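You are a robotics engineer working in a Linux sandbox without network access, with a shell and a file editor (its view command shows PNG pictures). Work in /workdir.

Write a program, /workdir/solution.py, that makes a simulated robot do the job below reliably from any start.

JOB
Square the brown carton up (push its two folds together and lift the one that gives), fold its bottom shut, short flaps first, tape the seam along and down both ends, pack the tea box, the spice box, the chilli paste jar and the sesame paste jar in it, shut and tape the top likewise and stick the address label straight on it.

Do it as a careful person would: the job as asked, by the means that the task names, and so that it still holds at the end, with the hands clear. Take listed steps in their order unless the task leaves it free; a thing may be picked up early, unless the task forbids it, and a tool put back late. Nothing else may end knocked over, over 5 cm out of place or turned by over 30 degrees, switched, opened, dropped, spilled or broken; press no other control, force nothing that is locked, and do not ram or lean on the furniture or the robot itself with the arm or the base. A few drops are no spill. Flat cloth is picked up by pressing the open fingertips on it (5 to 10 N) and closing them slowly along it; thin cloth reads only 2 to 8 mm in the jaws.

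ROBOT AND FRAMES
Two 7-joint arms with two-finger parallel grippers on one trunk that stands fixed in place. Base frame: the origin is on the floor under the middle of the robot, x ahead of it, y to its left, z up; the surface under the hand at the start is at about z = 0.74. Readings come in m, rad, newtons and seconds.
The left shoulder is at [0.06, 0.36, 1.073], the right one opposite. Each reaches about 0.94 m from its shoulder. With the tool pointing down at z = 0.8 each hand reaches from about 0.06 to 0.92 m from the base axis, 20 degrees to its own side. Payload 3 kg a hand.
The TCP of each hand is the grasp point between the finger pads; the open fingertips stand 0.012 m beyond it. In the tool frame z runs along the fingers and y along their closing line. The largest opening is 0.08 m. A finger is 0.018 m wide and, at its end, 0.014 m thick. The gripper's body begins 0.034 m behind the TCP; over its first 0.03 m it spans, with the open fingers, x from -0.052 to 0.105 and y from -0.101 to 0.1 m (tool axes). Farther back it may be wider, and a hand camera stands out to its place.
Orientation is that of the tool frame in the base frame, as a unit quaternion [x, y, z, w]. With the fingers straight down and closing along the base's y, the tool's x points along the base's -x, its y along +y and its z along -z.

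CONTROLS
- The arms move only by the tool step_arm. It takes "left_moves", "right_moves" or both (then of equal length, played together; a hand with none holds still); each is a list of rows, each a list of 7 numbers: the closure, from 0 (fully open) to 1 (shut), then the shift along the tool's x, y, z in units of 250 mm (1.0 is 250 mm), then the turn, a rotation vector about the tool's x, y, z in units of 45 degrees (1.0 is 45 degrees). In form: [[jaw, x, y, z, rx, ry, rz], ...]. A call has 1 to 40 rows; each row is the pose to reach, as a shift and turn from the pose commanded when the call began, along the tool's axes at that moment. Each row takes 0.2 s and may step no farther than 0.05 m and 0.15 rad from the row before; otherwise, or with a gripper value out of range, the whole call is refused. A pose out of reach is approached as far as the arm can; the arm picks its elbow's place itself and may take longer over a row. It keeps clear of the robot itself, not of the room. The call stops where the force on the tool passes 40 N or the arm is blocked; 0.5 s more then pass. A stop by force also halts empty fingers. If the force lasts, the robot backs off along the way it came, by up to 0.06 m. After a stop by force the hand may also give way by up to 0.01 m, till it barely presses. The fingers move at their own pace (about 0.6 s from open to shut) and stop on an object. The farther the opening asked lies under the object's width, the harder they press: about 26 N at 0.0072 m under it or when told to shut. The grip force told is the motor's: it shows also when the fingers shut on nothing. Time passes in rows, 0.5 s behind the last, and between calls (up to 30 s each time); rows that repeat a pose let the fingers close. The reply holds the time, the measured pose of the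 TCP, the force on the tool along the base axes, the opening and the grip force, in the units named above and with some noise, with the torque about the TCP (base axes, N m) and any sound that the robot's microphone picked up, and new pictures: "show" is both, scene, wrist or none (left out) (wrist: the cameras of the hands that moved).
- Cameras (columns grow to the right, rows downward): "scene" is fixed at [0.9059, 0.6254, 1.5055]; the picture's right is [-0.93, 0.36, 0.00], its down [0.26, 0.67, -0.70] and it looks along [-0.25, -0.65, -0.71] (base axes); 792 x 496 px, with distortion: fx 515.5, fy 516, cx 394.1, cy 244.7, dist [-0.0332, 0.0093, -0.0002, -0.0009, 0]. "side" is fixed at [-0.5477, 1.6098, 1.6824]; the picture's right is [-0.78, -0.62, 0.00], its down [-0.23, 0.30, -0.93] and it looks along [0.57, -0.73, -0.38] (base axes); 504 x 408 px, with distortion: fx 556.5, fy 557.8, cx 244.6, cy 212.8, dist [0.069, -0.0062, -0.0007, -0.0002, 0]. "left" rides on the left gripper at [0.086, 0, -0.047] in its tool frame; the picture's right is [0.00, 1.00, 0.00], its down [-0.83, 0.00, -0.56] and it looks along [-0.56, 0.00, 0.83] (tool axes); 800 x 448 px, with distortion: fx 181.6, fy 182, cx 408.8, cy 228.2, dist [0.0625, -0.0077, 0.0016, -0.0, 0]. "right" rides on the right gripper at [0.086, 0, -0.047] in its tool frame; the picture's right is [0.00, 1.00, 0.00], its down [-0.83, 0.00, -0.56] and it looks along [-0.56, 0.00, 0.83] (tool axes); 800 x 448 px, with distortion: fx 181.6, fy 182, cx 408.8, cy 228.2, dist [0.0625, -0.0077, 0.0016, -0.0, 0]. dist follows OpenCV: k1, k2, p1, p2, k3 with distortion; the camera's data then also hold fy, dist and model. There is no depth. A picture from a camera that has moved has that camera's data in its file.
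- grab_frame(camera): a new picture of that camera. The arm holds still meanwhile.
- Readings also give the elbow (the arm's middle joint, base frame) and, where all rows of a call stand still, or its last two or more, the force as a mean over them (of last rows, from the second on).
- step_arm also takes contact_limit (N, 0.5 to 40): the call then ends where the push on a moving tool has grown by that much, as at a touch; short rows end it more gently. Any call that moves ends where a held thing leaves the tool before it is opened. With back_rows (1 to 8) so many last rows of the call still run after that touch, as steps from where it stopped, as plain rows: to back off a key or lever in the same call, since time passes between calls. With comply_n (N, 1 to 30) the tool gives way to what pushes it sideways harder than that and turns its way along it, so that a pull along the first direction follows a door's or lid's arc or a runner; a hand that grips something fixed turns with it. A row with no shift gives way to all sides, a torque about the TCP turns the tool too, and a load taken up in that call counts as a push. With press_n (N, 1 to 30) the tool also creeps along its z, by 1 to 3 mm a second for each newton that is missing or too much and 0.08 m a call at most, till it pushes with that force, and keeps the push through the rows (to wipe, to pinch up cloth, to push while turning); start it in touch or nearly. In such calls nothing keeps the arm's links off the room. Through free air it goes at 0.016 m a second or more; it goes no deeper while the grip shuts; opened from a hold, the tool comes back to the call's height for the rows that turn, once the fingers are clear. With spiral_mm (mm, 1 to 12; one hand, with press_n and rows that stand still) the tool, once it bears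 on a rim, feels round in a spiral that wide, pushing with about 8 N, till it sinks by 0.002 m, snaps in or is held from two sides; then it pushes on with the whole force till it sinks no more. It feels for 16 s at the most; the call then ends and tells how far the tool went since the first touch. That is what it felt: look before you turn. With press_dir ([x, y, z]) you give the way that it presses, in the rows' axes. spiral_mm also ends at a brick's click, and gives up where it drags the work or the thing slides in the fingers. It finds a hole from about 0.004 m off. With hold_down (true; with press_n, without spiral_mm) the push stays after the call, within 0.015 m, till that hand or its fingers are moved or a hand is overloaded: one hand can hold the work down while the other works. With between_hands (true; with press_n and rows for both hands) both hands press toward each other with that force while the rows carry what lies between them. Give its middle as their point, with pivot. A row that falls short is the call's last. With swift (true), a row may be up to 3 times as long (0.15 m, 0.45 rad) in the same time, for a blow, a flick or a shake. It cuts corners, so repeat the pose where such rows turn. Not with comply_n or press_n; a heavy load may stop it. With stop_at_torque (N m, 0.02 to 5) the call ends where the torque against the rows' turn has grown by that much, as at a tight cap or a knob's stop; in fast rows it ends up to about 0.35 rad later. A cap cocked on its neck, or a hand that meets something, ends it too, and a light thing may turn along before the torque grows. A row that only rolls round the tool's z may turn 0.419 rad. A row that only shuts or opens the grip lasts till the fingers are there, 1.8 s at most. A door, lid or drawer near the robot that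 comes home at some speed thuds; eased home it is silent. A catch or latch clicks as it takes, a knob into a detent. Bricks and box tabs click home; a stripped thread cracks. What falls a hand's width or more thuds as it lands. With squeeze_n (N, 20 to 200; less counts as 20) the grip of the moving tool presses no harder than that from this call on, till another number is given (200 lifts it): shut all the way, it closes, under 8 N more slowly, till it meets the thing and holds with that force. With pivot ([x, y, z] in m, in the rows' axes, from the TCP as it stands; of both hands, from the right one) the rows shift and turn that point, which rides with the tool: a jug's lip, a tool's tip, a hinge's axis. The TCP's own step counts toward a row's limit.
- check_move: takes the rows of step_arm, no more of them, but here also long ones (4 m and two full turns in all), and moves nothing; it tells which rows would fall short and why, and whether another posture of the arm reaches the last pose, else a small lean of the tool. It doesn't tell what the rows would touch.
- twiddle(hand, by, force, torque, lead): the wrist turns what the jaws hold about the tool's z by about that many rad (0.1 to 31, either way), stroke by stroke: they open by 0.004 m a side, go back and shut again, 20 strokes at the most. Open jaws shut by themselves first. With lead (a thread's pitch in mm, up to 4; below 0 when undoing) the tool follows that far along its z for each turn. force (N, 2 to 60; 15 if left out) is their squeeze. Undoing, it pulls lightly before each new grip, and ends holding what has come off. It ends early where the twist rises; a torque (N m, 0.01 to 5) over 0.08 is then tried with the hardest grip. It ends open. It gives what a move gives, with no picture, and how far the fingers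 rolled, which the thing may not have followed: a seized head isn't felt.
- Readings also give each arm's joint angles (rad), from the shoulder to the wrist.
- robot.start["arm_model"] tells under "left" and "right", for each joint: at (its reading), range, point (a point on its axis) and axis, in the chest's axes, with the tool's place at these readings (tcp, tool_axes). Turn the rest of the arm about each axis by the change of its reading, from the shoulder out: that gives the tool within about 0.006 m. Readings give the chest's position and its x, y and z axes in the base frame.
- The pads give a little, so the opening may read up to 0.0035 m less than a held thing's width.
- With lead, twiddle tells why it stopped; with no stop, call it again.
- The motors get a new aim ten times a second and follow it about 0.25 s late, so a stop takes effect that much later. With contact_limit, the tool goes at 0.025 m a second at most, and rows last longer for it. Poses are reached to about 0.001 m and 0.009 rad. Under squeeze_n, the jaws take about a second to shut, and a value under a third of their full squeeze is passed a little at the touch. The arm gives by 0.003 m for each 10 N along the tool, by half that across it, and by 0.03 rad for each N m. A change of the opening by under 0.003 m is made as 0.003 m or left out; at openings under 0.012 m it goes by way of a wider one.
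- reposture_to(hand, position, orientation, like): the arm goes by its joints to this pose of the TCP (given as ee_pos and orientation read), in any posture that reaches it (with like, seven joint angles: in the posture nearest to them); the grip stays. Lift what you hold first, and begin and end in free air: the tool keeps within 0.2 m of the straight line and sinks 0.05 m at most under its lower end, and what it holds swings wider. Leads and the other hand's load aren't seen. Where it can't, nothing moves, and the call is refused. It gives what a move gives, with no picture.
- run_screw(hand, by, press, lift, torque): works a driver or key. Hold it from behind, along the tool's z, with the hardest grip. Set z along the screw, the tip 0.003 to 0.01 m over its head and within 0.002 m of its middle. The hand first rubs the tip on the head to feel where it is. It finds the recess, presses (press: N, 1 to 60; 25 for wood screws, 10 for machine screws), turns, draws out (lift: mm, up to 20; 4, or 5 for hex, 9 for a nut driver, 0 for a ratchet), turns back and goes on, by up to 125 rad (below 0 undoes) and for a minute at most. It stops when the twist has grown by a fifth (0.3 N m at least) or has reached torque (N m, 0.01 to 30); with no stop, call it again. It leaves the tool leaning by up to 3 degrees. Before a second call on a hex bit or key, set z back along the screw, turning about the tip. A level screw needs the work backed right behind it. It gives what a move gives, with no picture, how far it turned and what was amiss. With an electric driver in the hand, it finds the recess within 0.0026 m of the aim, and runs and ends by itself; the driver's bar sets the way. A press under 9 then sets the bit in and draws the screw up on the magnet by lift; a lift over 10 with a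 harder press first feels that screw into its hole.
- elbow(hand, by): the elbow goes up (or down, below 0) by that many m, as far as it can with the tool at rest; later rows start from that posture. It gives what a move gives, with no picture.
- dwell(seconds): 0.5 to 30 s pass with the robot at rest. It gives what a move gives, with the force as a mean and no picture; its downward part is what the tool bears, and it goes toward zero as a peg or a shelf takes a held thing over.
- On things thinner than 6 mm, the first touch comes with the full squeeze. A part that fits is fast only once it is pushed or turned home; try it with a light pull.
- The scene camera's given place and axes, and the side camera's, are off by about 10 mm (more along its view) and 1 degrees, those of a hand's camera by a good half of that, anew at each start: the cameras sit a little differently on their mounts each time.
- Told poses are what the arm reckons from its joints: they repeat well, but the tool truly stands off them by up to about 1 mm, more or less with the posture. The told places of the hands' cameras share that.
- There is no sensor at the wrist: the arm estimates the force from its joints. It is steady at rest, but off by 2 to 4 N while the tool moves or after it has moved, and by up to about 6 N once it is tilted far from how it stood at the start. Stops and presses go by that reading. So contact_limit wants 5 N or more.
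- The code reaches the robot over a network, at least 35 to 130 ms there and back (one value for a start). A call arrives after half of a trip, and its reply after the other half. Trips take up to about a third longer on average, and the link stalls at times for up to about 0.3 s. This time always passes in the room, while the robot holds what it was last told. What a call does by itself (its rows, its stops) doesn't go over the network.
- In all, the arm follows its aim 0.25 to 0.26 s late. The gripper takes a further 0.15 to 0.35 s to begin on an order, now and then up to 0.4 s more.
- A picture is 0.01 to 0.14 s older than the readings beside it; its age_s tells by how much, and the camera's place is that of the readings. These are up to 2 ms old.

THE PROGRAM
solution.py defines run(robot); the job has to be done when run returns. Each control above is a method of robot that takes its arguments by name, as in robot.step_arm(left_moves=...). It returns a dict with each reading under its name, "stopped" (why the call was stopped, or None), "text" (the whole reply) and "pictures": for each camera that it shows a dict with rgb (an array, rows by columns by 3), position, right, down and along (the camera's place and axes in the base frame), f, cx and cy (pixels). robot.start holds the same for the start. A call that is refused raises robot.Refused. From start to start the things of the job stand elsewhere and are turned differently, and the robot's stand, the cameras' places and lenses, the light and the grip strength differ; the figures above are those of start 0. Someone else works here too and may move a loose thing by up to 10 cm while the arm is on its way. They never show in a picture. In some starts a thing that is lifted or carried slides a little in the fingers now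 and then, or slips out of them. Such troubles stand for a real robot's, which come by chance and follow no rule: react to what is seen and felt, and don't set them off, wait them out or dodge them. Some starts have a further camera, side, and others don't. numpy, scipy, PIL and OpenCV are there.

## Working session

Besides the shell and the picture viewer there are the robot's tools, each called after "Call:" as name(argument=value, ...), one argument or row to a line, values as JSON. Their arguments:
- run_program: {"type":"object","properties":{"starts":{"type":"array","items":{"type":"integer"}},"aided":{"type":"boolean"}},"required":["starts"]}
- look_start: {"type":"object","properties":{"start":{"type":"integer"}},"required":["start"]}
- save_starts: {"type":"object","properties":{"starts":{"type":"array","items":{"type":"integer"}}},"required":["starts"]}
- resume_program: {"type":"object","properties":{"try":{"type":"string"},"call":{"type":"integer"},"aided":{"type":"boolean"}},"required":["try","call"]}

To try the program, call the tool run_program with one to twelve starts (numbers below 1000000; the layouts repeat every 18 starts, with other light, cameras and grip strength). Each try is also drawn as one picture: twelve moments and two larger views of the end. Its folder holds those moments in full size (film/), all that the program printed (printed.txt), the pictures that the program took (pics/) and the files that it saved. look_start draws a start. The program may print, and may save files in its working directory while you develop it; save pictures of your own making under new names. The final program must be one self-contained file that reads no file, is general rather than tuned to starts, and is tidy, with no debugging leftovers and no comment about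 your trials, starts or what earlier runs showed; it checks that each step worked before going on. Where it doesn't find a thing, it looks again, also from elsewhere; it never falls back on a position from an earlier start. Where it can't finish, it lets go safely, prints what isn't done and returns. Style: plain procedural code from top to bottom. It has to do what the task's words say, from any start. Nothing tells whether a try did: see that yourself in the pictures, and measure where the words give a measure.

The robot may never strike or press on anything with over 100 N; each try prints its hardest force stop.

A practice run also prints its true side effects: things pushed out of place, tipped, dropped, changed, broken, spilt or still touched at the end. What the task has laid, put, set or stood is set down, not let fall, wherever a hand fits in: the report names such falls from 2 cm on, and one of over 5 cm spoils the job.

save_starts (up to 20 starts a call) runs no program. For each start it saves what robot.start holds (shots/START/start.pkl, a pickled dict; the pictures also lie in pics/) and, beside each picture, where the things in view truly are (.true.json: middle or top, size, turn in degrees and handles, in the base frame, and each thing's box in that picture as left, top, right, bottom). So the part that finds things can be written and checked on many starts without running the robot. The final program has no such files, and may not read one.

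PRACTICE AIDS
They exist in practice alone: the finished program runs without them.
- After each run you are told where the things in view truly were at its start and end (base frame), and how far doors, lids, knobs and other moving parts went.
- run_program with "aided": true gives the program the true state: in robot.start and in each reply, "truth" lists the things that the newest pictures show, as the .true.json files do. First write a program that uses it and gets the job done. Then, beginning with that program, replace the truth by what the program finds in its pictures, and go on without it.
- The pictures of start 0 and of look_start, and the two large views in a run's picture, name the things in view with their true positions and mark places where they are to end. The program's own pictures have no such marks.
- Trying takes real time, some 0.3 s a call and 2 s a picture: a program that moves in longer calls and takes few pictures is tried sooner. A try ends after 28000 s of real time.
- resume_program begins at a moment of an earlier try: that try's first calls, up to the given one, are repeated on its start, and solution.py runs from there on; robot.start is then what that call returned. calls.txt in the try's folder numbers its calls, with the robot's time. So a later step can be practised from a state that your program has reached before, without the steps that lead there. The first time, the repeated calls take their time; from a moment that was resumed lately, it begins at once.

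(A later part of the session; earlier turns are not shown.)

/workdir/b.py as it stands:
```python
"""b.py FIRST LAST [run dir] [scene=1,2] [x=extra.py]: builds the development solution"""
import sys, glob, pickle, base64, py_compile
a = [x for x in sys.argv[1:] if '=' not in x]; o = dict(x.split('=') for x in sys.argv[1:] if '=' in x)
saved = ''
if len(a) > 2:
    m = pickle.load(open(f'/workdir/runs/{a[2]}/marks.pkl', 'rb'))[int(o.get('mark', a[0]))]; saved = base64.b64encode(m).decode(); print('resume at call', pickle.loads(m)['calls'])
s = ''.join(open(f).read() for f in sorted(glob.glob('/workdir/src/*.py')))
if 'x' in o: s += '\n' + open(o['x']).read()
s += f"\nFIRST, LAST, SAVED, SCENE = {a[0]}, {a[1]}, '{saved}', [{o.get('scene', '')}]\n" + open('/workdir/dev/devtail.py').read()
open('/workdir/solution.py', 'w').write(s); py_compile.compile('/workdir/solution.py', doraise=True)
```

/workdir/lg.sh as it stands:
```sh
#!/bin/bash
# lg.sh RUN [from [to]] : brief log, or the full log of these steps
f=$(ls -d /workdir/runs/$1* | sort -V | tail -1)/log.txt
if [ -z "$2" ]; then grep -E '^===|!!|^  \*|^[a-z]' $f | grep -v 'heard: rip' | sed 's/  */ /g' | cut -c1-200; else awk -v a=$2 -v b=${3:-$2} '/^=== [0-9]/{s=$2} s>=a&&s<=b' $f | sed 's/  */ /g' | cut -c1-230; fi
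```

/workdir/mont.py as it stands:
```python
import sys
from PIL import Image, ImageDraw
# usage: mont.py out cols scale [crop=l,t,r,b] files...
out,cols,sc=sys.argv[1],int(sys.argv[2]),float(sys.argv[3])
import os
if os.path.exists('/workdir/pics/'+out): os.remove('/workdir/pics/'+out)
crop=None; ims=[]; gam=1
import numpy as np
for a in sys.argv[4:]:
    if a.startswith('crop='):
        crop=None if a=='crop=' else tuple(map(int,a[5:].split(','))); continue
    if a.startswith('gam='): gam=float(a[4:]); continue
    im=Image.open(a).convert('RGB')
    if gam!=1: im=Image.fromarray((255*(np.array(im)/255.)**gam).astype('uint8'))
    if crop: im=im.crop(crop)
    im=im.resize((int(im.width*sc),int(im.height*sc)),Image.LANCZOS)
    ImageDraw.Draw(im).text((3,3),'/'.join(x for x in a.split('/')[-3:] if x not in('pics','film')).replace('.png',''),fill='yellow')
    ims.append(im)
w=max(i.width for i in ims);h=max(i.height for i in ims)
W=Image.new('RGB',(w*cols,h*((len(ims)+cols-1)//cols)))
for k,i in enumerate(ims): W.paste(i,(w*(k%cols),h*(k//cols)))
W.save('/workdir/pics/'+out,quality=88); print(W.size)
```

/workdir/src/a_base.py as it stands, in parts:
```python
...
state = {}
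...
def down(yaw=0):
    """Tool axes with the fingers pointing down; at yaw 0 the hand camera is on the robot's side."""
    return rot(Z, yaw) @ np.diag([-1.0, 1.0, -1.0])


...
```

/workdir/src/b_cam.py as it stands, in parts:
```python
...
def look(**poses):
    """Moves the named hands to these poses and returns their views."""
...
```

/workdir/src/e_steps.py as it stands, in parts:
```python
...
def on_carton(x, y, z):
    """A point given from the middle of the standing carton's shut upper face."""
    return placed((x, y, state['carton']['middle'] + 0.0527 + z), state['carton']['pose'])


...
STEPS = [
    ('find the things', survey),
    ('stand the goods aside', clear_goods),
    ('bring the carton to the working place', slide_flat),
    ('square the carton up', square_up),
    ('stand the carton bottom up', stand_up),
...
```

View /workdir/runs/038_start27/film.png

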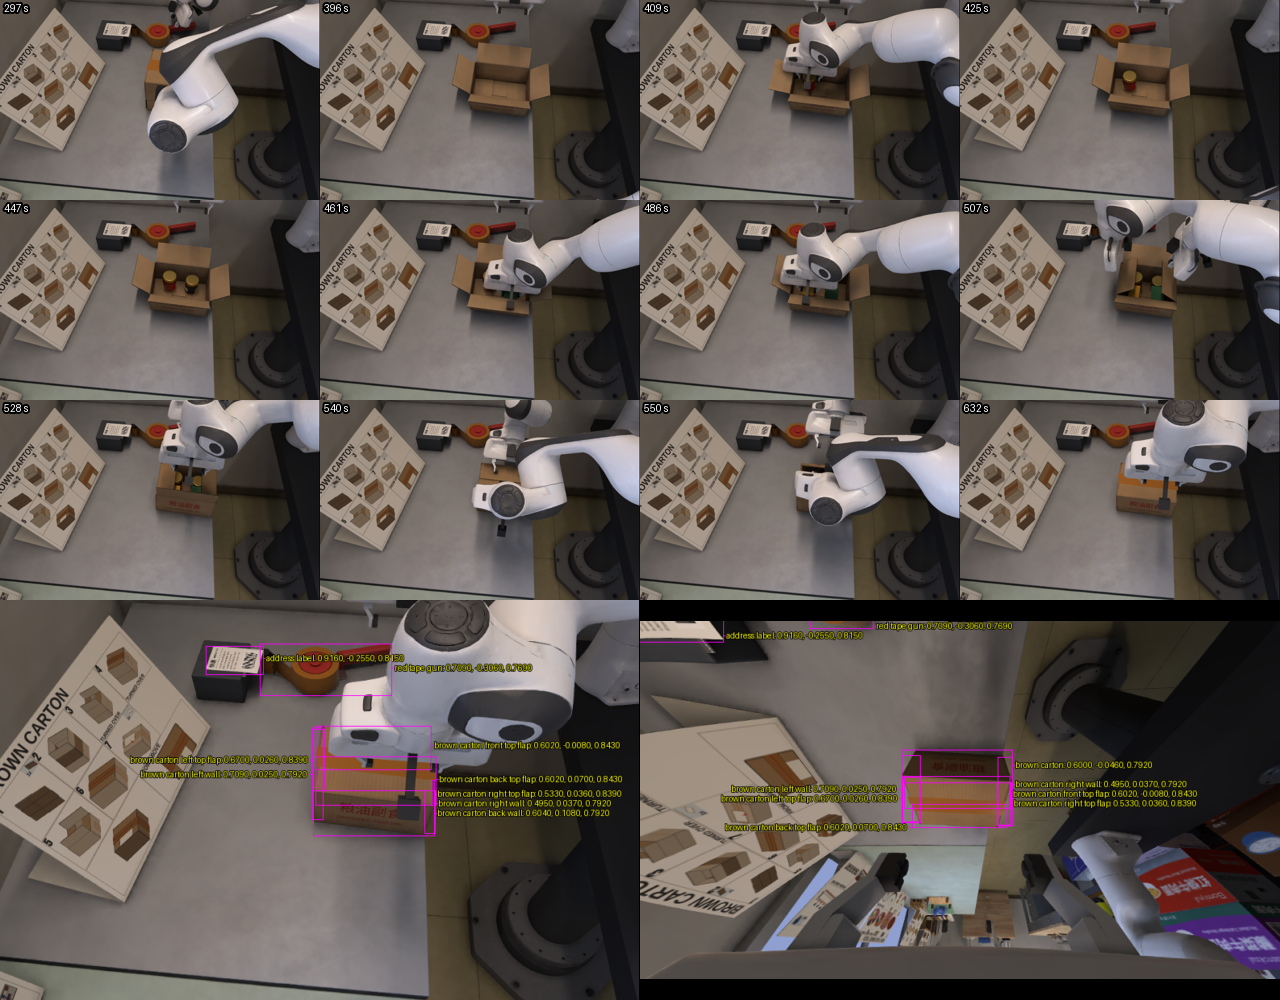

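```bash
cd /workdir && cat > dev/x2.py <<'E'
def ends():
    yaw = state['carton']['pose'][2]
    look(left=(on_carton(0.13, 0, 0.09), down(yaw - 180), 0), right=(on_carton(-0.14, 0, 0.09), down(yaw), 0))
    look(left=(on_carton(0.15, 0, 0.03), down(yaw - 180), 0), right=(on_carton(-0.15, 0, 0.03), down(yaw), 0))
STEPS.append(('ends', ends))
E
python3 b.py 20 20 038_start27 x=dev/x2.py; cat dev/e4.py | head -60; sed -n 70,145p src/b_cam.py | grep -n "def sample" -A12
```

```text
resume at call 238
def lb(r):
    t = thing('address label', r)
    if t: print('      label', t['centre'], t['size'], t['yaw'], t['tilt'], t['foot_top_z'], r['right_width'])
    return r
def run(robot):
    begin(robot)
    u = rot(Z, 16) @ X
    g = V(.892, -.435, .815) - u * .047
    R = rot(Z, -20) @ rot(Y, -55) @ down(90); z = R[:, 2]; b = unit(V(z[0], z[1], 0))
    ok(go(right=[(g - b * .04 + Z * .12, R, .55)], left=(V(.72, -.1, .92), rot(Z, -55) @ rot(Y, -50) @ down(0)), show='both')); qs()
    lb(ok(go(right=[(g - b * .04,), (g,)], left=(None,), v=.06, show='both'))); qs()
    lb(ok(go(right=[(g, None, 1)], left=(None,), hold=4, show='both')))
    for dz in (.01, .03, .06, .12):
        lb(go(right=[(g + Z * dz,)], left=(None,), v=.03, hold=2, show='both'))
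8:def sample(view, image, points):
9-    """An image's values where a grid of points falls in the view."""
10-    pixels = np.float32(np.clip(project(view, points), -9, 9999))
11-    return cv2.remap(np.float32(image), pixels[..., 0], pixels[..., 1], cv2.INTER_LINEAR)
12-
13-
14-def features(view, axes):
15-    """Directions (camera axes) and descriptors of the features seen when the view is turned to look along axes."""
16-    steps = np.arange(-400, 400) / 230
17-    grid = np.stack([*np.meshgrid(steps, steps[100:-100]), np.ones((600, 800))], -1) @ axes.T + view['camera'][0]
18-    grey = np.uint8(255 * (sample(view, view['rgb'][..., 1], grid) / 255) ** 0.7)
19-    usable = cv2.erode(np.uint8(sample(view, view['clear'], grid) > 0.99), np.ones((13, 13), np.uint8))
20-    sift = cv2.SIFT_create(600, contrastThreshold=0.02, enable_precise_upscale=True)
```

Call:
resume_program(
  try="038_start27",
  call=238,
  aided=true,
)

```text
start 27: the program ran to its end; ended at 636 s after 2 calls; force stops 0; side effects: none; picture: runs/039_start27/film.png
truly, at the start (base frame, m): brown carton middle [0.627, 0.03, 0.742], turned -71.0 degrees; tea box middle [0.671, 0.327, 0.777], turned -81.0 degrees; brown carton inside top [0.585, 0.015, 0.818], turned -71.0 degrees; spice box middle [0.637, 0.213, 0.775], turned 142.0 degrees; chilli paste jar middle [0.866, 0.182, 0.777], turned -15.0 degrees; sesame paste jar middle [0.759, 0.247, 0.773], turned 84.0 degrees; address label middle [0.916, -0.255, 0.815], turned -91.0 degrees; brown carton back bottom flap middle [0.592, -0.141, 0.751], turned to 0.0 degrees (shut 90.0, open 0.0); brown carton back wall middle [0.676, -0.112, 0.751], turned to 178.0 degrees (shut 90.0, open 0.0); brown carton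 front bottom flap middle [0.543, 0.001, 0.742], turned to 0.0 degrees (shut 90.0, open 0.0); brown carton left bottom flap middle [0.537, 0.03, 0.748], turned to 0.0 degrees (shut 90.0, open 0.0); red tape gun middle [0.709, -0.31, 0.769], turned 17.0 degrees; brown carton left wall middle [0.617, 0.058, 0.748], turned to 2.0 degrees (shut 90.0, open 0.0); brown carton back top flap middle [0.76, -0.083, 0.751], turned to 0.0 degrees (shut 90.0, open 0.0); brown carton front top flap middle [0.711, 0.059, 0.742], turned to 0.0 degrees (shut 90.0, open 0.0); brown carton left top flap middle [0.698, 0.086, 0.748], turned to 0.0 degrees (shut 90.0, open 0.0)
truly, at the end (base frame, m): brown carton middle [0.6, -0.046, 0.792], turned 177.0 degrees; address label middle [0.916, -0.255, 0.815], turned -91.0 degrees; brown carton left top flap middle [0.67, 0.026, 0.839], turned to 90.0 degrees (shut 90.0, open 0.0); brown carton right top flap middle [0.533, 0.036, 0.839], turned to 90.0 degrees (shut 90.0, open 0.0); brown carton left wall middle [0.709, 0.025, 0.792], turned to 88.1 degrees (shut 90.0, open 0.0); brown carton right wall middle [0.495, 0.037, 0.792], turned to 88.1 degrees (shut 90.0, open 0.0); brown carton front top flap middle [0.602, -0.008, 0.843], turned to 90.3 degrees (shut 90.0, open 0.0); brown carton back top flap middle [0.602, 0.07, 0.843], turned to 90.3 degrees (shut 90.0, open 0.0); brown carton back wall middle [0.604, 0.108, 0.792], turned to 91.9 degrees (shut 90.0, open 0.0); brown carton back bottom flap middle [0.602, 0.07, 0.742], turned to 90.0 degrees (shut 90.0, open 0.0); carton leaflet middle [1.083, 0.076, 0.873], turned -99.0 degrees; red tape gun middle [0.708, -0.307, 0.769], turned 19.0 degrees; label feeder middle [0.942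, -0.255, 0.777], turned -91.0 degrees
truly, parts that move: brown carton back bottom flap turns from 90 (shut) to 0 (open) degrees: 0 at the start, 0 to 90.2 on the way, 90 at the end; brown carton back wall turns from 90 (shut) to 0 (open) degrees: 178 at the start, 91.9 to 178 on the way, 91.9 at the end; brown carton front bottom flap turns from 90 (shut) to 0 (open) degrees: 0 at the start, 0 to 90.2 on the way, 90 at the end; brown carton left bottom flap turns from 90 (shut) to 0 (open) degrees: 0 at the start, 0 to 89.9 on the way, 89.7 at the end; brown carton left wall turns from 90 (shut) to 0 (open) degrees: 2 at the start, 2 to 88.1 on the way, 88.1 at the end; brown carton back top flap turns from 90 (shut) to 0 (open) degrees: 0 at the start, -69.4 to 90.3 on the way, 90.3 at the end; brown carton front top flap turns from 90 (shut) to 0 (open) degrees: 0 at the start, -53.2 to 90.3 on the way, 90.3 at the end; brown carton left top flap turns from 90 (shut) to 0 (open) degrees: 0 at the start, -78.5 to 102.5 on the way, 90 at the end
```

```bash
cd /workdir && ./lg.sh 039 20; python3 mont.py a.jpg 2 2 gam=0.7 crop=250,100,560,380 $(ls runs/039_start27/pics/*.png | sort -V | tail -4)
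```

```text
=== 20 ends t=631.2
[239] l:732,24,935 F1,-2,-1 w80 r:462,38,936 F-0,1,1 w80 |C600,-46,792 y177 t90 I604,31,748 w88 b:90/90/90/90 t:90/90/90/90
[240] l:751,23,875 F1,-1,1 w80 r:452,39,875 F-0,0,1 w80 |C600,-46,792 y177 t90 I604,31,748 w88 b:90/90/90/90 t:90/90/90/90
=== END 635.7
(1240, 1120)
```

View /workdir/pics/a.jpg

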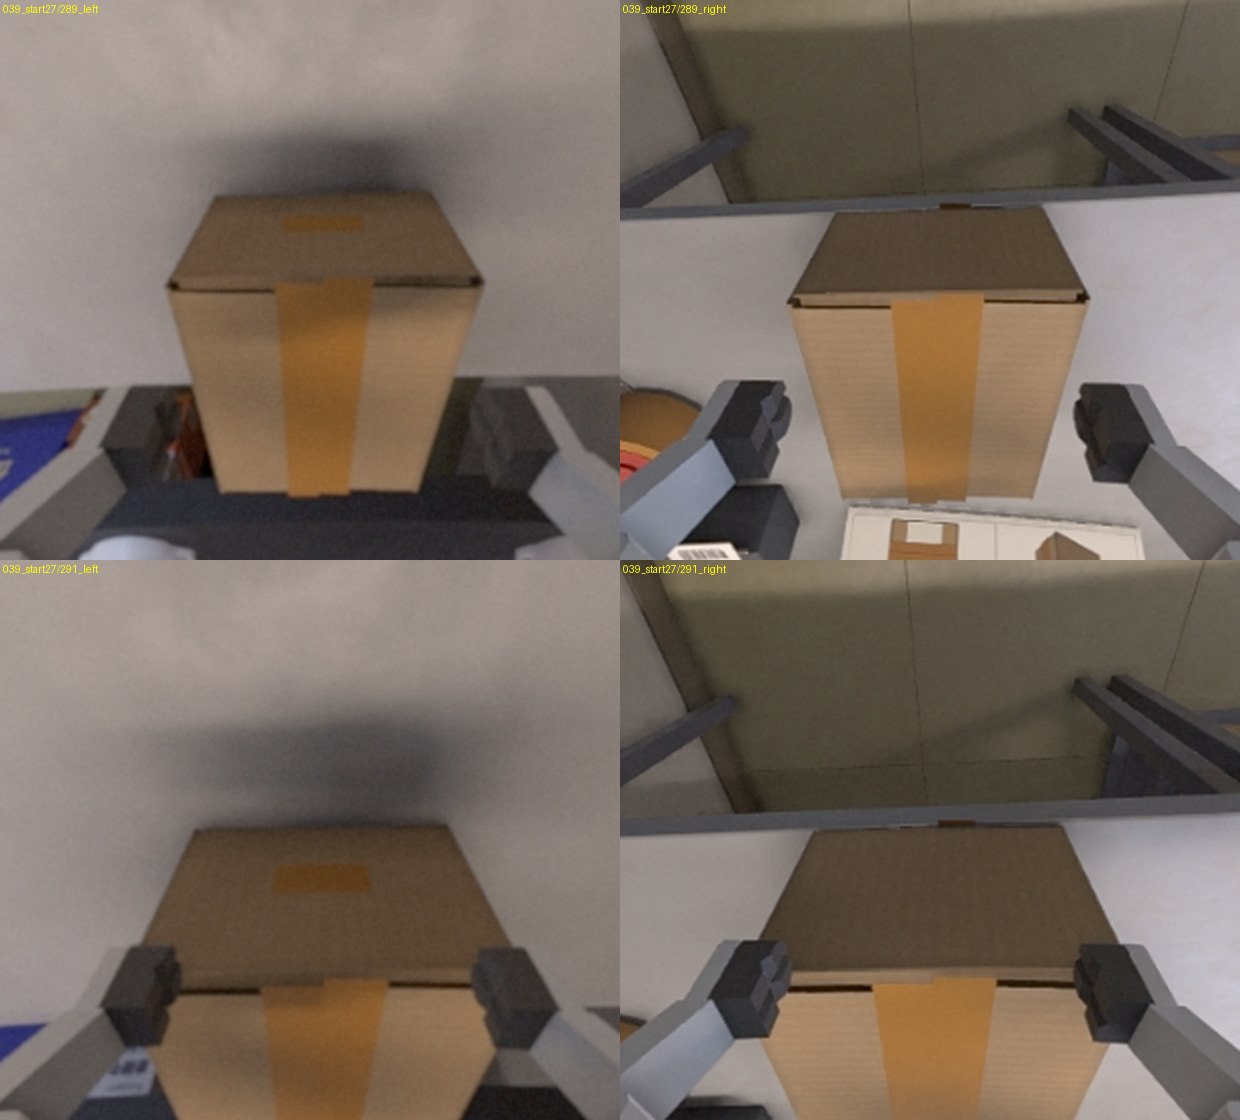

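```bash
cd /workdir && ls dev runs | tr '\n' ' '; grep -ln "1165" dev/*.py; grep -n "1165" dev/*.py | cut -c1-220 | head -20
```

```text
dev: devtail.py e1.py e2.py e3.py e4.py e5.py lib0.py survey.py tail.py tp.py x1.py x2.py  runs: 002_start3 003_start3 004_start13 005_start5 006_start5 007_start8 008_start8 009_start8 010_start8 011_start8 012_start8 013_start8 014_start8 015_start8 016_start8 017_start8 018_start8 019_start8 020_start8 021_start8 022_start8 023_start8 024_start8 025_start8 026_start18 026_start19 026_start20 026_start21 026_start25 026_start27 026_start28 026_start30 026_start31 026_start32 026_start33 026_start35 027_start8 028_start19 028_start25 028_start27 029_start19 029_start25 029_start27 030_start19 031_start19 032_start19 033_start19 034_start19 035_start19 036_start19 036_start27 037_start27 038_start27 039_start27 
```

```bash
cd /workdir && cat dev/tp.py | cut -c1-260; grep -c heard runs/0[12]*_start8/{printed,log}.txt 2>/dev/null | grep -v ':0'; cat dev/e5.py | cut -c1-240
```

```text
c = V(.6285, .055, .9187); F = rot(Z, 4); T = V(0, 0, .0123)
def setup(robot):
    begin(robot)
    p, R = measured('right'); Rv = R @ rot(Y, 17)
    S['loc'] = V(-.1925, -.0335, -.002)
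    t = thing('red tape gun')
    if t: print('roller', Rv.T @ (V(*t['centre']) - p) + V(-.1415, -.051, 0))
def rl(x, z, th):
    Rv = F @ rot(Y, th) @ rot(X, 90) @ down(0)
    return (c + F @ V(x, 0, z) - Rv @ S['loc'], Rv @ rot(Y, -17), 1)
def st(r):
    t = thing('red tape gun'); p, R = measured('right'); Rv = R @ rot(Y, 17)
    if t: print('      in hand', np.round(1000 * Rv.T @ (V(*t['centre']) - p)), np.round(1000 * Rv.T @ (V(*t['handles'][0]) - p)), 'FL', r['left_wrist_force'], r['right_torque'])
    for t in r['truth']:
        if not t['name'].startswith(('brown carton', 'tea', 'spice', 'chilli', 'sesame', 'address', 'carton leaf', 'red tape', 'label feeder')): print('     ', {k: v for k, v in t.items() if k != 'box'})
    return cs(r)
runs/019_start8/log.txt:2
runs/020_start8/log.txt:7
runs/021_start8/log.txt:1
def run(robot):
    begin(robot, {'left': 1, 'right': 1})
    c = V(.604, .079, TABLE + .126)
    def lg(a, r=.065, gap=0):
        return {h: on_flap(c + V(0, s * .0765, .051), -s * Y, a, r, rot(X, -s * 55) @ down(-90 * s), gap=gap, jaw=.3) for h, s in (('left', 1), ('right', -1))}
    go(left=(P('left') + V(0, .1, .05),), right=(P('right') + V(0, -.1, .05),), quiet=True)
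    ok(go(**seq([lg(-60, .13), lg(-100, .11), lg(-100)]), quiet=True))
    last = -100
    for A in (-40, -10, 10):
        cs(ok(go(**seq([lg(a) for a in np.linspace(last, A, 10)]), v=.08, show='scene', hold=2)))
        cs(ok(go(**seq([lg(a, gap=.003) for a in np.linspace(A, -90, 10)]), v=.1, show='scene', hold=2, quiet=True))); last = -90
```

```bash
cd /workdir && grep -E '^\[(9[5-9]|10[0-7])\]' runs/036_start19/log.txt | sed 's/  */ /g; s/ b:.*//' | cut -c1-200; grep -E '^\[(9[6-9]|10[0-7])\]' runs/036_start27/log.txt | sed 's/  */ /g; s/ b:.*//' | cut -c1-200; grep -B1 -A1 'gun in' runs/036_start*/log.txt | grep 'gun in'
```

```text
[95] l:454,134,1178 F0,1,1 w80 r:644,28,1201 F-2,-1,-7 w22 |C565,-51,866 y1 t90 I564,26,911 w88
[96] l:494,26,1006 F2,3,3 w52 r:735,29,1151 F-2,-2,-6 w22 
[97] l:495,24,931 e-0,-1,6 F-2,4,18 w51 r:747,29,1052 F-2,-2,-6 w22 
[98] l:495,24,931 e-0,-1,5 F-1,4,17 w51 r:735,28,1052 F1,-3,-6 w22 |C565,-51,866 y1 t90 I563,26,911 w87
[99] l:495,24,931 e-0,-1,5 F-0,3,16 w51 r:652,27,1118 F-1,-1,2 w22 !!heard: rip, rip, rip |C565,-51,866 y1 t90 I563,26,911 w87
[100] l:565,109,936 F2,4,0 w60 
[101] l:564,109,900 e-0,0,4 F3,4,14 w61 |C565,-50,866 y1 t90 I563,27,911 w87
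[102] l:564,109,900 e-0,0,4 F3,5,13 w61 r:430,24,1121 F-1,-2,2 w22 !!heard: rip, rip, rip, rip |C565,-50,866 y1 t90 I563,27,911 w87
[103] l:566,109,900 e1,1,4 F5,3,14 w61 r:303,22,1040 e1,0,-2 F-2,-2,-8 w22 q-0.1,-0.7,1.0,2.9,2.6,1.2,-0.2 el-108,-278,1341 |C567,-49,866 y2 t90 I565,28,911 w87
[104] l:566,109,900 e1,1,4 F4,4,14 w62 r:302,22,990 e0,1,-2 F-3,-3,-8 w22 q-0.2,-0.5,1.2,2.9,2.6,1.3,-0.4 el-54,-256,1361 |C567,-49,866 y2 t90 I565,28,911 w87
[105] l:567,110,900 e2,2,4 F8,2,10 w61 r:381,23,1048 F-11,-3,-1 w22 !!heard: snap |C573,-48,866 y3 t90 I568,29,911 w87
[106] l:567,110,900 e2,1,4 F7,2,10 w61 r:329,23,1147 F-2,-2,-8 w22 
[107] l:565,189,1016 F1,2,-0 w60 r:329,23,1147 F-1,-3,-8 w22 
[96] l:533,148,1179 F0,-2,-0 w80 |C627,-46,866 y-4 t90 I632,30,911 w88
[97] l:564,35,1007 F2,-2,-0 w52 r:804,16,1151 e1,2,0 F-3,3,-3 w22 
[98] l:565,34,931 e0,-1,6 F-1,-2,12 w50 r:814,16,1053 e-1,2,1 F-1,2,-3 w22 
[99] l:565,34,931 e0,-1,6 F-1,-2,12 w50 r:802,16,1053 F3,1,-3 w22 |C627,-46,866 y-4 t90 I632,31,911 w88
[100] l:565,34,931 e0,-0,5 F-0,-2,11 w51 r:720,22,1118 e-0,1,2 F0,3,2 w22 !!heard: rip, rip |C627,-45,866 y-4 t90 I632,32,911 w88
[101] l:640,111,937 F-1,-5,-2 w60 
[102] l:641,110,900 e-0,-1,4 F-4,-6,8 w61 |C627,-45,866 y-4 t90 I632,32,911 w88
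[103] l:641,111,900 e-0,-0,4 F-4,-6,9 w61 r:499,40,1122 e0,1,2 F1,2,0 w22 !!heard: rip, rip, rip, rip |C627,-45,866 y-4 t90 I632,32,911 w88
[104] l:642,111,900 e1,-0,4 F-2,-5,7 w61 r:371,48,1043 e-0,-1,2 F-2,2,-2 w22 q0.5,-0.2,0.4,2.7,2.6,0.7,-0.6 el44,-332,1398 |C629,-44,866 y-3 t90 I634,32,911 w88
[105] l:642,111,900 e1,-0,4 F-2,-5,7 w61 r:371,48,994 e-1,-0,2 F-3,2,-2 w22 q0.4,-0.1,0.4,2.7,2.7,0.9,-0.8 el84,-313,1395 |C629,-44,866 y-3 t90 I634,32,911 w88
[106] l:642,111,900 e1,-0,4 F0,-5,6 w61 r:450,43,1051 e-2,1,4 F-6,4,-0 w22 !!heard: snap |C631,-44,866 y-3 t90 I635,32,911 w88
[107] l:642,111,900 e1,-0,4 F-1,-4,7 w61 r:399,47,1149 e1,0,2 F-1,1,-3 w22 
runs/036_start19/log.txt:gun in hand [-0.9  0.8 -0.5] 0.69
runs/036_start19/log.txt:gun in hand [-2.1  1.  -0.5] 0.7
runs/036_start27/log.txt:gun in hand [-0.3  1.3  6.3] 0.65
```

```bash
cd /workdir && for r in 020 021; do echo == $r; ls runs/${r}_start8 | tr '\n' ' '; sed 's/  */ /g' runs/${r}_start8/log.txt | cut -c1-190 | head -60; done
```

```text
== 020
calls.txt film film.png log.txt pics printed.txt solution.py roller [-0.1923 -0.0331 -0.0045]
[1] r: [ 777 68 1072] e[2 0 0] a0 F[ 2 0 -5] w22 
 !! ['heard: rip, rip']
 in hand [-51. 17. -5.] [42. -0. -5.] FL [0.7, -0.7, 12.6] [0.29, -0.8, -0.3]
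 C[0.632, -0.023, 0.866] y5.0 t90 I[0.625, 0.053, 0.911] lbf=90 fbf=90 bbf=90 rbf=90 ltf=0 btf=1 rtf=1 lw=88 rw=88 bw=92
[2] r: [ 774 68 1113] e[2 1 1] a1 F[ 0 0 -5] w22 
 in hand [-51. 18. -5.] [42. 0. -6.] FL [0.9, -1.2, 12.5] [0.31, -0.28, -0.31]
 C[0.632, -0.023, 0.866] y5.0 t90 I[0.625, 0.053, 0.911] lbf=90 fbf=90 bbf=90 rbf=90 ltf=0 btf=1 rtf=1 lw=88 rw=88 bw=92
[3] r: [ 730 64 1126] e[2 1 2] a1 F[-2 0 -7] w22 
 in hand [-51. 18. -5.] [42. 0. -6.] FL [0.5, -0.8, 12.5] [0.47, 0.08, -0.25]
 C[0.632, -0.023, 0.866] y5.0 t90 I[0.625, 0.053, 0.911] lbf=90 fbf=90 bbf=90 rbf=90 ltf=0 btf=1 rtf=1 lw=88 rw=88 bw=92
[4] l: [573 52 934] e[0 0 0] a0 F[ 1 -1 12] w59 r: [ 706 63 1125] e[2 1 3] a1 F[-1 0 -3] w22 
 !! ['heard: rip']
 in hand [-51. 18. -6.] [42. -0. -6.] FL [1.3, -1.4, 11.8] [0.24, 0.16, -0.03]
 C[0.632, -0.023, 0.866] y5.0 t90 I[0.625, 0.053, 0.911] lbf=90 fbf=90 bbf=90 rbf=90 ltf=0 btf=1 lw=88 rw=88 bw=92
[5] l: [573 52 934] e[0 0 0] a0 F[ 1 -2 12] w59 r: [ 700 62 1116] e[2 0 2] a1 F[ 0 -1 -6] w22 
 !! ['heard: rip']
 in hand [-52. 18. -5.] [42. 0. -5.] FL [1.0, -1.6, 11.9] [0.4, 0.12, 0.15]
 C[0.632, -0.023, 0.866] y5.0 t90 I[0.625, 0.053, 0.911] lbf=90 fbf=90 bbf=90 rbf=90 ltf=0 btf=1 lw=88 rw=88 bw=92
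[6] l: [625 168 984] e[ 1 1 -4] a0 F[1 1 0] w80 
 in hand [-51. 18. -5.] [43. -0. -6.] FL [1.3, 1.4, -0.5] [0.31, 0.07, -0.17]
 C[0.632, -0.023, 0.866] y5.0 t90 I[0.625, 0.053, 0.911] bbf=90 rbf=90 lbf=90 fbf=90 ltf=0 btf=1 rtf=1 rw=88 lw=88 bw=92
[7] l: [625 117 934] e[0 0 4] a1 F[-3 -2 22] w80 
 in hand [-51. 17. -5.] [43. 0. -5.] FL [-3.2, -1.6, 22.5] [0.24, -0.08, -0.07]
 C[0.632, -0.023, 0.866] y5.0 t90 I[0.625, 0.053, 0.911] bbf=90 rbf=90 lbf=90 fbf=90 ltf=0 btf=1 rtf=1 rw=88 lw=88 bw=92
[8] l: [625 117 934] e[0 0 4] a1 F[-3 -1 22] w80 r: [ 489 46 1126] e[ 1 -1 6] a1 F[-3 1 -8] w22 
 !! ['heard: rip, rip, rip']
 in hand [-52. 17. -5.] [42. -1. -5.] FL [-2.9, -1.2, 22.5] [0.33, -0.01, -0.39]
 C[0.632, -0.023, 0.866] y5.0 t90 I[0.625, 0.053, 0.911] bbf=90 rbf=90 lbf=90 fbf=90 ltf=0 btf=1 rtf=1 rw=88 lw=88 bw=92
[9] l: [625 118 934] e[0 1 4] a0 F[-3 -1 22] w80 r: [ 343 34 1025] e[ 0 -3 8] a1 F[-2 2 -7] w22 
 in hand [-51. 17. -5.] [42. -1. -6.] FL [-3.1, -1.3, 22.4] [0.4, 0.24, -0.2]
 C[0.632, -0.023, 0.866] y5.0 t90 I[0.625, 0.053, 0.911] bbf=90 rbf=90 lbf=90 fbf=90 ltf=0 btf=1 rtf=1 rw=88 lw=88 bw=92
[10] l: [626 118 934] e[1 1 4] a0 F[ 0 -1 22] w80 r: [341 35 980] e[-2 -2 9] a1 F[-6 2 -8] w22 
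 !! ['heard: rip']
 in hand [-51. 17. -5.] [42. 0. -6.] FL [-0.3, -1.3, 21.9] [0.36, 0.33, -0.2]
 C[0.633, -0.023, 0.866] y5.0 t90 I[0.626, 0.054, 0.911] bbf=90 rbf=90 lbf=90 fbf=90 ltf=0 btf=1 rtf=1 rw=88 lw=88 bw=92
 q [-1.87 -0.63 2.04 2.03 1.39 1.14 -2.08] [-1.09 0.26 1.82 2.74 2.4 0.96 -1.1 ]
[11] l: [626 118 934] e[1 1 4] a0 F[-1 -1 22] w80 r: [ 385 38 1031] e[ 0 -2 8] a1 F[-2 1 -7] w22 
 !! ['heard: rip']
 in hand [-52. 16. -6.] [42. 0. -6.] FL [-0.6, -1.3, 22.0] [0.18, 0.37, -0.38]
 C[0.633, -0.023, 0.866] y5.0 t90 I[0.626, 0.054, 0.911] bbf=90 rbf=90 lbf=90 fbf=90 ltf=0 btf=1 rtf=1 rw=88 lw=88 bw=92
[12] l: [626 118 934] e[1 1 4] a0 F[ 0 -1 22] w80 r: [ 419 41 1053] e[ 0 -1 7] a1 F[-4 -1 -8] w22 
 !! ['heard: snap']
 in hand [-52. 16. -6.] [42. -0. -6.] FL [-0.4, -1.2, 22.1] [0.4, 0.52, -0.22]
 C[0.633, -0.023, 0.866] y5.0 t90 I[0.626, 0.054, 0.911] bbf=90 rbf=90 lbf=90 fbf=90 ltf=0 btf=1 rtf=1 rw=88 lw=88 bw=92
[13] l: [626 118 934] e[1 1 4] a0 F[ 0 -1 22] w80 r: [ 449 43 1065] e[-1 -1 6] a2 F[-6 0 -9] w22 
 in hand [-52. 16. -6.] [42. 1. -6.] FL [-0.1, -1.3, 22.0] [0.21, 0.95, -0.32]
 C[0.633, -0.023, 0.866] y5.0 t90 I[0.626, 0.054, 0.911] bbf=90 rbf=90 lbf=90 fbf=90 ltf=0 btf=1 rtf=1 rw=88 lw=88 bw=92
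== 021
calls.txt film film.png log.txt pics printed.txt solution.py roller [-0.1931 -0.0346 -0.0051]
[1] r: [ 424 42 1171] e[0 0 0] a1 F[-1 0 -8] w22 
[2] l: [ 625 136 1025] e[ 0 -1 -10] a1 F[ 1 -1 0] w80 r: [ 503 -301 1150] e[ 3 -1 0] a1 F[-1 -1 -8] w22 
[3] l: [488 85 930] e[-1 0 -8] a1 F[3 0 3] w80 
[4] l: [428 135 911] e[-1 0 -8] a1 F[ 2 -2 -1] w80 
[5] l: [699 86 965] e[ -1 -1 -11] a1 F[0 1 1] w80 
[6] l: [729 75 958] e[ 0 0 -10] a1 F[1 1 2] w80 
[7] l: [698 142 977] e[ 64 -135 -51] a83 F[1 3 1] w80 r: [ 530 -343 1132] e[-44 67 19] a1 F[-1 1 -7] w22 stopped in row 11 (right hand): the arm was blocked (forearm on someth 
 !! ['the right forearm leant on something, up to 82 N', 'hardest press of base, trunk or arm so far: 64 N']
[8] r: [ 530 -349 1120] e[-71 138 261] a0 F[-2 -1 -8] w22 stopped in row 4 (right hand): the arm was blocked (forearm on somethi 
 !! ['the right forearm leant on something, up to 66 N', 'hardest press of base, trunk or arm so far: 66 N']
 gun [0.565, -0.352, 1.078] 5.0 90 [0.912, 1.243] [[0.517, -0.356, 1.16]] FT [-2.0, -0.7, -7.5] [0.24, 0.11, -0.14] 34.0 0.022
[9] r: [ 550 -388 1100] e[-77 150 81] a0 F[-2 0 -2] w56 stopped in row 7 (right hand): the arm was blocked (forearm on somethi 
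 !! ['the right forearm leant on something, up to 23 N', 'heard: thud', 'hardest press of base, trunk or arm so far: 66 N']
 FT [-1.8, 0.2, -2.5] [0.18, 0.03, -0.26] 0.0 0.056
[10] l: [686 149 977] e[ 57 -36 9] a104 F[1 1 2] w64 r: [ 562 -349 1081] e[ -64 -215 94] a51 F[-1 0 -5] w64 stopped in row 4 (right hand): the arm was blocked; the commanded pose 
 !! ['the right forearm leant on something, up to 20 N', 'hardest press of base, trunk or arm so far: 66 N']
 q [-2.08 -0.89 2. 1.48 0.92 1.53 -2.17] [-1.72 0.75 1.52 2.22 0.63 1.16 0.6 ]
[11] l: [685 147 976] e[ 62 -16 104] a119 F[1 0 0] w64 r: [ 563 -347 1079] e[ -71 -276 202] a58 F[ 0 1 -3] w64 stopped in row 2 (right hand): the arm was blocked; the commanded pose 
 !! ['the right forearm leant on something, up to 35 N', 'hardest press of base, trunk or arm so far: 66 N']
 C[0.632, -0.022, 0.866] y5.0 t90 I[0.625, 0.054, 0.911] bbf=89 fbf=89 rbf=90 lbf=90 rtf=1 btf=2 rw=88 lw=88 bw=92
[12] l: [676 146 961] e[44 4 75] a86 F[0 2 0] w64 r: [ 572 -304 1049] e[ -51 -213 144] a42 F[-2 0 -4] w64 stopped in row 9 (right hand): the arm was blocked; the commanded pose 
 !! ['the right forearm leant on something, up to 32 N', 'hardest press of base, trunk or arm so far: 66 N']
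 C[0.632, -0.022, 0.866] y5.0 t90 I[0.625, 0.054, 0.911] bbf=89 fbf=89 rbf=90 lbf=90 rtf=1 btf=2 rw=88 lw=88 bw=92
[13] l: [649 147 958] e[36 -4 33] a57 F[ 3 -1 0] w64 r: [ 613 -130 971] e[ -10 -106 46] a5 F[-2 1 -3] w64 stopped in row 14 (left hand): the force on the tool passed its limit 
 !! ['hardest press of base, trunk or arm so far: 66 N']
 C[0.612, -0.027, 0.866] y7.0 t90 I[0.602, 0.049, 0.911] bbf=89 fbf=89 rbf=90 lbf=90 btf=-0 rtf=1 rw=88 lw=88 bw=92
 q [-2.45 -0.81 2.3 1.71 1.6 1.94 -1.32] [-1.05 1.13 1.28 2.12 0.72 0.74 -0.32]
[14] l: [611 161 888] e[-1 -2 -2] a0 F[ 2 0 -2] w64 r: [604 -37 893] e[ 1 -1 0] a0 F[-4 2 -3] w64 
 !! ['hardest press of base, trunk or arm so far: 66 N']
[15] l: [606 169 875] e[6 1 7] a14 F[ 2 0 -2] w64 r: [609 -21 892] e[ 9 -14 23] a16 F[-2 0 -3] w64 stopped in row 5 (right hand): the force on the tool passed its limit 
 !! ['hardest press of base, trunk or arm so far: 66 N']
 C[0.619, -0.005, 0.866] y10.0 t90 I[0.606, 0.07, 0.911] fbf=89 bbf=89 lbf=90 rbf=90 btf=-0 ftf=7 lw=88 rw=88 bw=92
```

```bash
cd /workdir && for r in 018 019 020; do echo == $r; awk '/^def run\(robot\)/{c++} c>=1' runs/${r}_start8/solution.py | head -24 | cut -c1-220 | grep -v "^import\|^_\|^    with\|^    buf"; done; sed 's/  */ /g' runs/019_start8/log.txt | grep -v "^ C\[" | cut -c1-130; ls runs/020_start8/pics/*.png runs/021_start8/pics/*left.png | tr '\n' ' ' | sed 's#runs/##g; s#_start8/pics##g'
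```

```text
== 018
def run(robot):
    begin(robot)
    c = V(.607, .083, TABLE + .126)
    T = V(0, 0, .0123)
    RL = O('left')
    lg = lambda s, a, r, gap=0, t=55, dx=0, jaw=1: on_flap(c + V(dx, s * .0765, .051), -s * Y, a, r, rot(X, -s * t) @ down(-90 * s), gap=gap, jaw=jaw)
    rr = lambda a: np.interp(a, [0, 45, 90], [.069, .055, .05])
    go(left=[(P('left') - RL[:, 2] * .11,), lg(1, 0, .13, .02), lg(1, 0, .069, .02)])
    cs(go(right=[lg(-1, 90, .05, jaw=0)] * 4 + [lg(-1, 90, .05, -.004, jaw=0)], v=.02, hold=3, show='scene'))
    cs(go(right=[lg(-1, 90, .05, -.008, jaw=0)], v=.02, hold=3, show='scene'))
    for A in ([0, 5, 10], [15, 20, 30], [40, 50, 60, 70, 80, 90]):
        r = cs(go(left=[lg(1, a, rr(a)) for a in A], v=.05, show='scene', hold=2))
        if r['stopped']: return
    cs(go(left=[lg(1, a, .05, .005) for a in (70, 50, 30)] + [lg(1, 0, .15)], right=[lg(-1, a, .05, .005) for a in (70, 50, 30)] + [lg(-1, 0, .15)], v=.1, show='scene'))
    G = rot(Z, -5); g = V(.678, -.526, .769) + G @ V(-.05, -.017, 0)
    go(right=[(g + V(0, 0, .2), down(-5), 0), (g + V(0, 0, .05), None, .3)], quiet=True)
    for k in range(3):
        go(right=[(None, None, .3)] * 4 + [(g,)], v=.06, quiet=True)
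        go(right=(g, None, 1), hold=5, quiet=True)
        if not go(right=(g + V(0, 0, .15),), v=.1)['stopped']: break
    gn(go(right=[(V(.6, -.4, 1.1),), (V(.72, -.2, 1.17), rot(Y, 100) @ rot(X, 90) @ down(0))], show='both')); qs()

def run(robot):
== 019
def run(robot):
    setup(robot)
    RL = F @ rot(Y, -25) @ down(0); hp = c + F @ V(-.05, 0, .003)
    go(left=[(P('left') + V(0, .03, .05),), at(hp + V(0, 0, .1), RL, T, .25)], right=(P('right') + V(.03, 0, 0),), v=.1)
    st(go(left=at(hp - Z * .003, RL, T, .25), v=.05, hold=3, show='both'))
    go(right=[rl(.15, .04, 100), rl(.135, -.045, 100)], v=.08); qs()
    st(go(right=rl(.122, -.045, 100), v=.02, hold=3, show='scene'))
    st(go(right=rl(.116, -.045, 100), v=.02, hold=3, show='scene'))
    st(go(right=rl(.116, -.02, 100), v=.03, hold=3, show='scene'))
    st(go(right=rl(.116, 0, 100), v=.03, hold=3, show='scene'))
    st(go(right=[rl(.108 + .01 * cn(a), .01 * sn(a), 100) for a in (30, 60, 90)], v=.03, hold=3, show='scene'))
    st(go(right=rl(.06, .009, 100), left=(None,), v=.03, hold=3, show='both'))

def run(robot):
    import traceback, io, contextlib
        try: _run(robot)
        except Exception: print(traceback.format_exc())
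    open('log.txt', 'w').write(buf.getvalue())
== 020
def run(robot):
    setup(robot)
    st(go(right=[rl(.118, -.04, 95), rl(.117, -.04, 89)], v=.03, w=.2, hold=3, show='scene'))
    st(go(right=rl(.117, 0, 88), v=.03, hold=3, show='scene'))
    st(go(right=[rl(.107 + .010 * cn(a), .010 * sn(a), 88 - a / 9) for a in (30, 60, 90)], v=.03, hold=3, show='scene'))
    st(go(right=rl(.06, .009, 85), left=(None,), v=.03, hold=3, show='both'))
    st(go(right=rl(.01, .009, 98), left=(None,), v=.03, hold=3, show='both'))
    RL = F @ rot(X, -35) @ down(-90); hp = c + F @ V(0, .055, 0)
    st(go(left=[(P('left') + V(0, 0, .06),), (P('left') + V(0, .15, .06),), at(hp + V(0, .05, .06), RL, T, 0)], show='both'))
    st(go(left=[at(hp + V(0, 0, .03), RL, T, 0), at(hp + Z * .001, RL, T, 0)], v=.05, hold=3, show='both'))
    st(go(right=rl(-.107, .009, 70), left=(None,), v=.04, hold=3, show='both'))
    st(go(right=[rl(-.107 - .010 * sn(a), .010 * cn(a), 70 - a * .55) for a in (15, 30, 45, 60, 75, 90)], left=(None,), v=.08, hold=3, show='both'))
    st(go(right=rl(-.117, -.045, 20), left=(None,), v=.03, hold=3, show='both')); qs()
    for th in (40, 52, 62):
        st(go(right=rl(-.118, -.045, th), left=(None,), v=.08, hold=3, show='both'))

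def run(robot):
    import traceback, io, contextlib
        try: _run(robot)
        except Exception: print(traceback.format_exc())
    open('log.txt', 'w').write(buf.getvalue())
roller [-0.1932 -0.0336 -0.0056]
[1] l: [ 572 52 1033] e[-1 1 0] a0 F[ 2 -1 2] w60 r: [ 750 -200 1163] e[ 0 1 -1] a0 F[-2 1 -9] w22 
[2] l: [573 52 935] e[0 1 5] a0 F[ 3 -2 14] w59 
 in hand [-51. 17. -5.] [42. 0. -6.] FL [2.6, -2.1, 13.5] [0.29, 0.03, -0.25]
[3] r: [ 822 6 1145] e[ -8 -63 89] a4 F[-3 0 -6] w22 
 !! ['right hand out of reach, approached as far as the arm can: row 14 (row 14: the arm is stretched; short by 0.005 m and 0.0 ra
 q [-1.21 -1.08 1.74 2.17 1.28 0.73 -0.08] [0.13 1.22 0.46 0.38 0.9 1.37 1.8 ]
[4] r: [ 817 37 1100] e[ 1 -31 43] a2 F[-2 1 -7] w22 
 !! ['right hand out of reach, approached as far as the arm can: row 15 (row 15: the arm is stretched; short by 0.004 m and 0.0 ra
 in hand [-51. 18. -5.] [42. -0. -6.] FL [1.6, -1.8, 12.5] [0.21, -0.04, -0.19]
[5] r: [ 811 60 1066] e[ 1 -8 10] a1 F[ 1 2 -6] w22 
 !! ['right hand out of reach, approached as far as the arm can: row 12 (row 12: the arm is stretched; short by 0.004 m and 0.0 ra
 in hand [-51. 18. -5.] [42. -0. -5.] FL [1.5, -1.4, 11.7] [0.01, -0.55, -0.15]
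[6] r: [ 810 64 1076] e[-1 -4 -5] a1 F[ 2 1 -6] w22 
 !! ['right hand out of reach, approached as far as the arm can: row 3 (row 3: the arm is stretched; short by 0.007 m and 0.017 ra
 in hand [-51. 17. -5.] [43. 0. -5.] FL [0.5, -0.8, 11.8] [0.2, -0.83, -0.48]
[7] r: [ 809 65 1080] e[ -2 -3 -21] a1 F[ 1 2 -7] w22 
 !! ['right hand out of reach, approached as far as the arm can: row 2 (row 2: the arm is stretched; short by 0.006 m and 0.0 rad)
 in hand [-51. 18. -4.] [42. 0. -5.] FL [0.0, -1.1, 12.1] [0.24, -0.87, -0.37]
[8] r: [ 808 65 1084] e[ 5 -2 -27] a1 F[ 2 0 -6] w22 
 !! ['right hand out of reach, approached as far as the arm can: row 2 (row 2: the arm is stretched; short by 0.006 m and 0.0 rad)
 in hand [-51. 19. -5.] [42. -1. -5.] FL [-0.3, -1.3, 12.2] [0.08, -1.02, -0.44]
[9] l: [571 52 935] e[-2 1 5] a0 F[-3 -2 13] w59 r: [ 756 64 1113] e[1 0 3] a1 F[ 6 1 -7] w28 
 !! ['heard: rip']
 in hand [-48. 32. -6.] [ 38. -10. -5.] FL [-3.1, -1.9, 13.3] [0.51, -1.3, -0.14]
020/117_scene.png 020/118_scene.png 020/119_scene.png 020/120_scene.png 020/121_left.png 020/121_right.png 020/121_scene.png 020/122_left.png 020/122_right.png 020/122_scene.png 020/123_left.png 020/123_scene.png 020/124_left.png 020/124_scene.png 020/125_left.png 020/125_right.png 020/125_scene.png 020/126_left.png 020/126_right.png 020/126_scene.png 020/127_left.png 020/127_right.png 020/127_scene.png 020/128_left.png 020/128_right.png 020/128_scene.png 020/129_left.png 020/129_right.png 020/129_scene.png 020/130_left.png 020/130_right.png 020/130_scene.png 021/134_left.png 021/137_left.png 021/138_left.png 021/141_left.png 
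```

```bash
cd /workdir && python3 mont.py a.jpg 3 0.9 gam=0.7 crop=170,50,640,400 runs/021_start8/pics/{134,137,138,141}_left.png crop=250,0,720,350 runs/020_start8/pics/{118,127}_scene.png; ls runs/036_start19/pics/*scene.png | sed 's/.*\///' | tr '\n' ' '
```

```text
(1269, 630)
000_scene.png 127_scene.png 128_scene.png 130_scene.png 131_scene.png 132_scene.png 133_scene.png 134_scene.png 286_scene.png 287_scene.png 289_scene.png 290_scene.png 291_scene.png 292_scene.png 293_scene.png 
```

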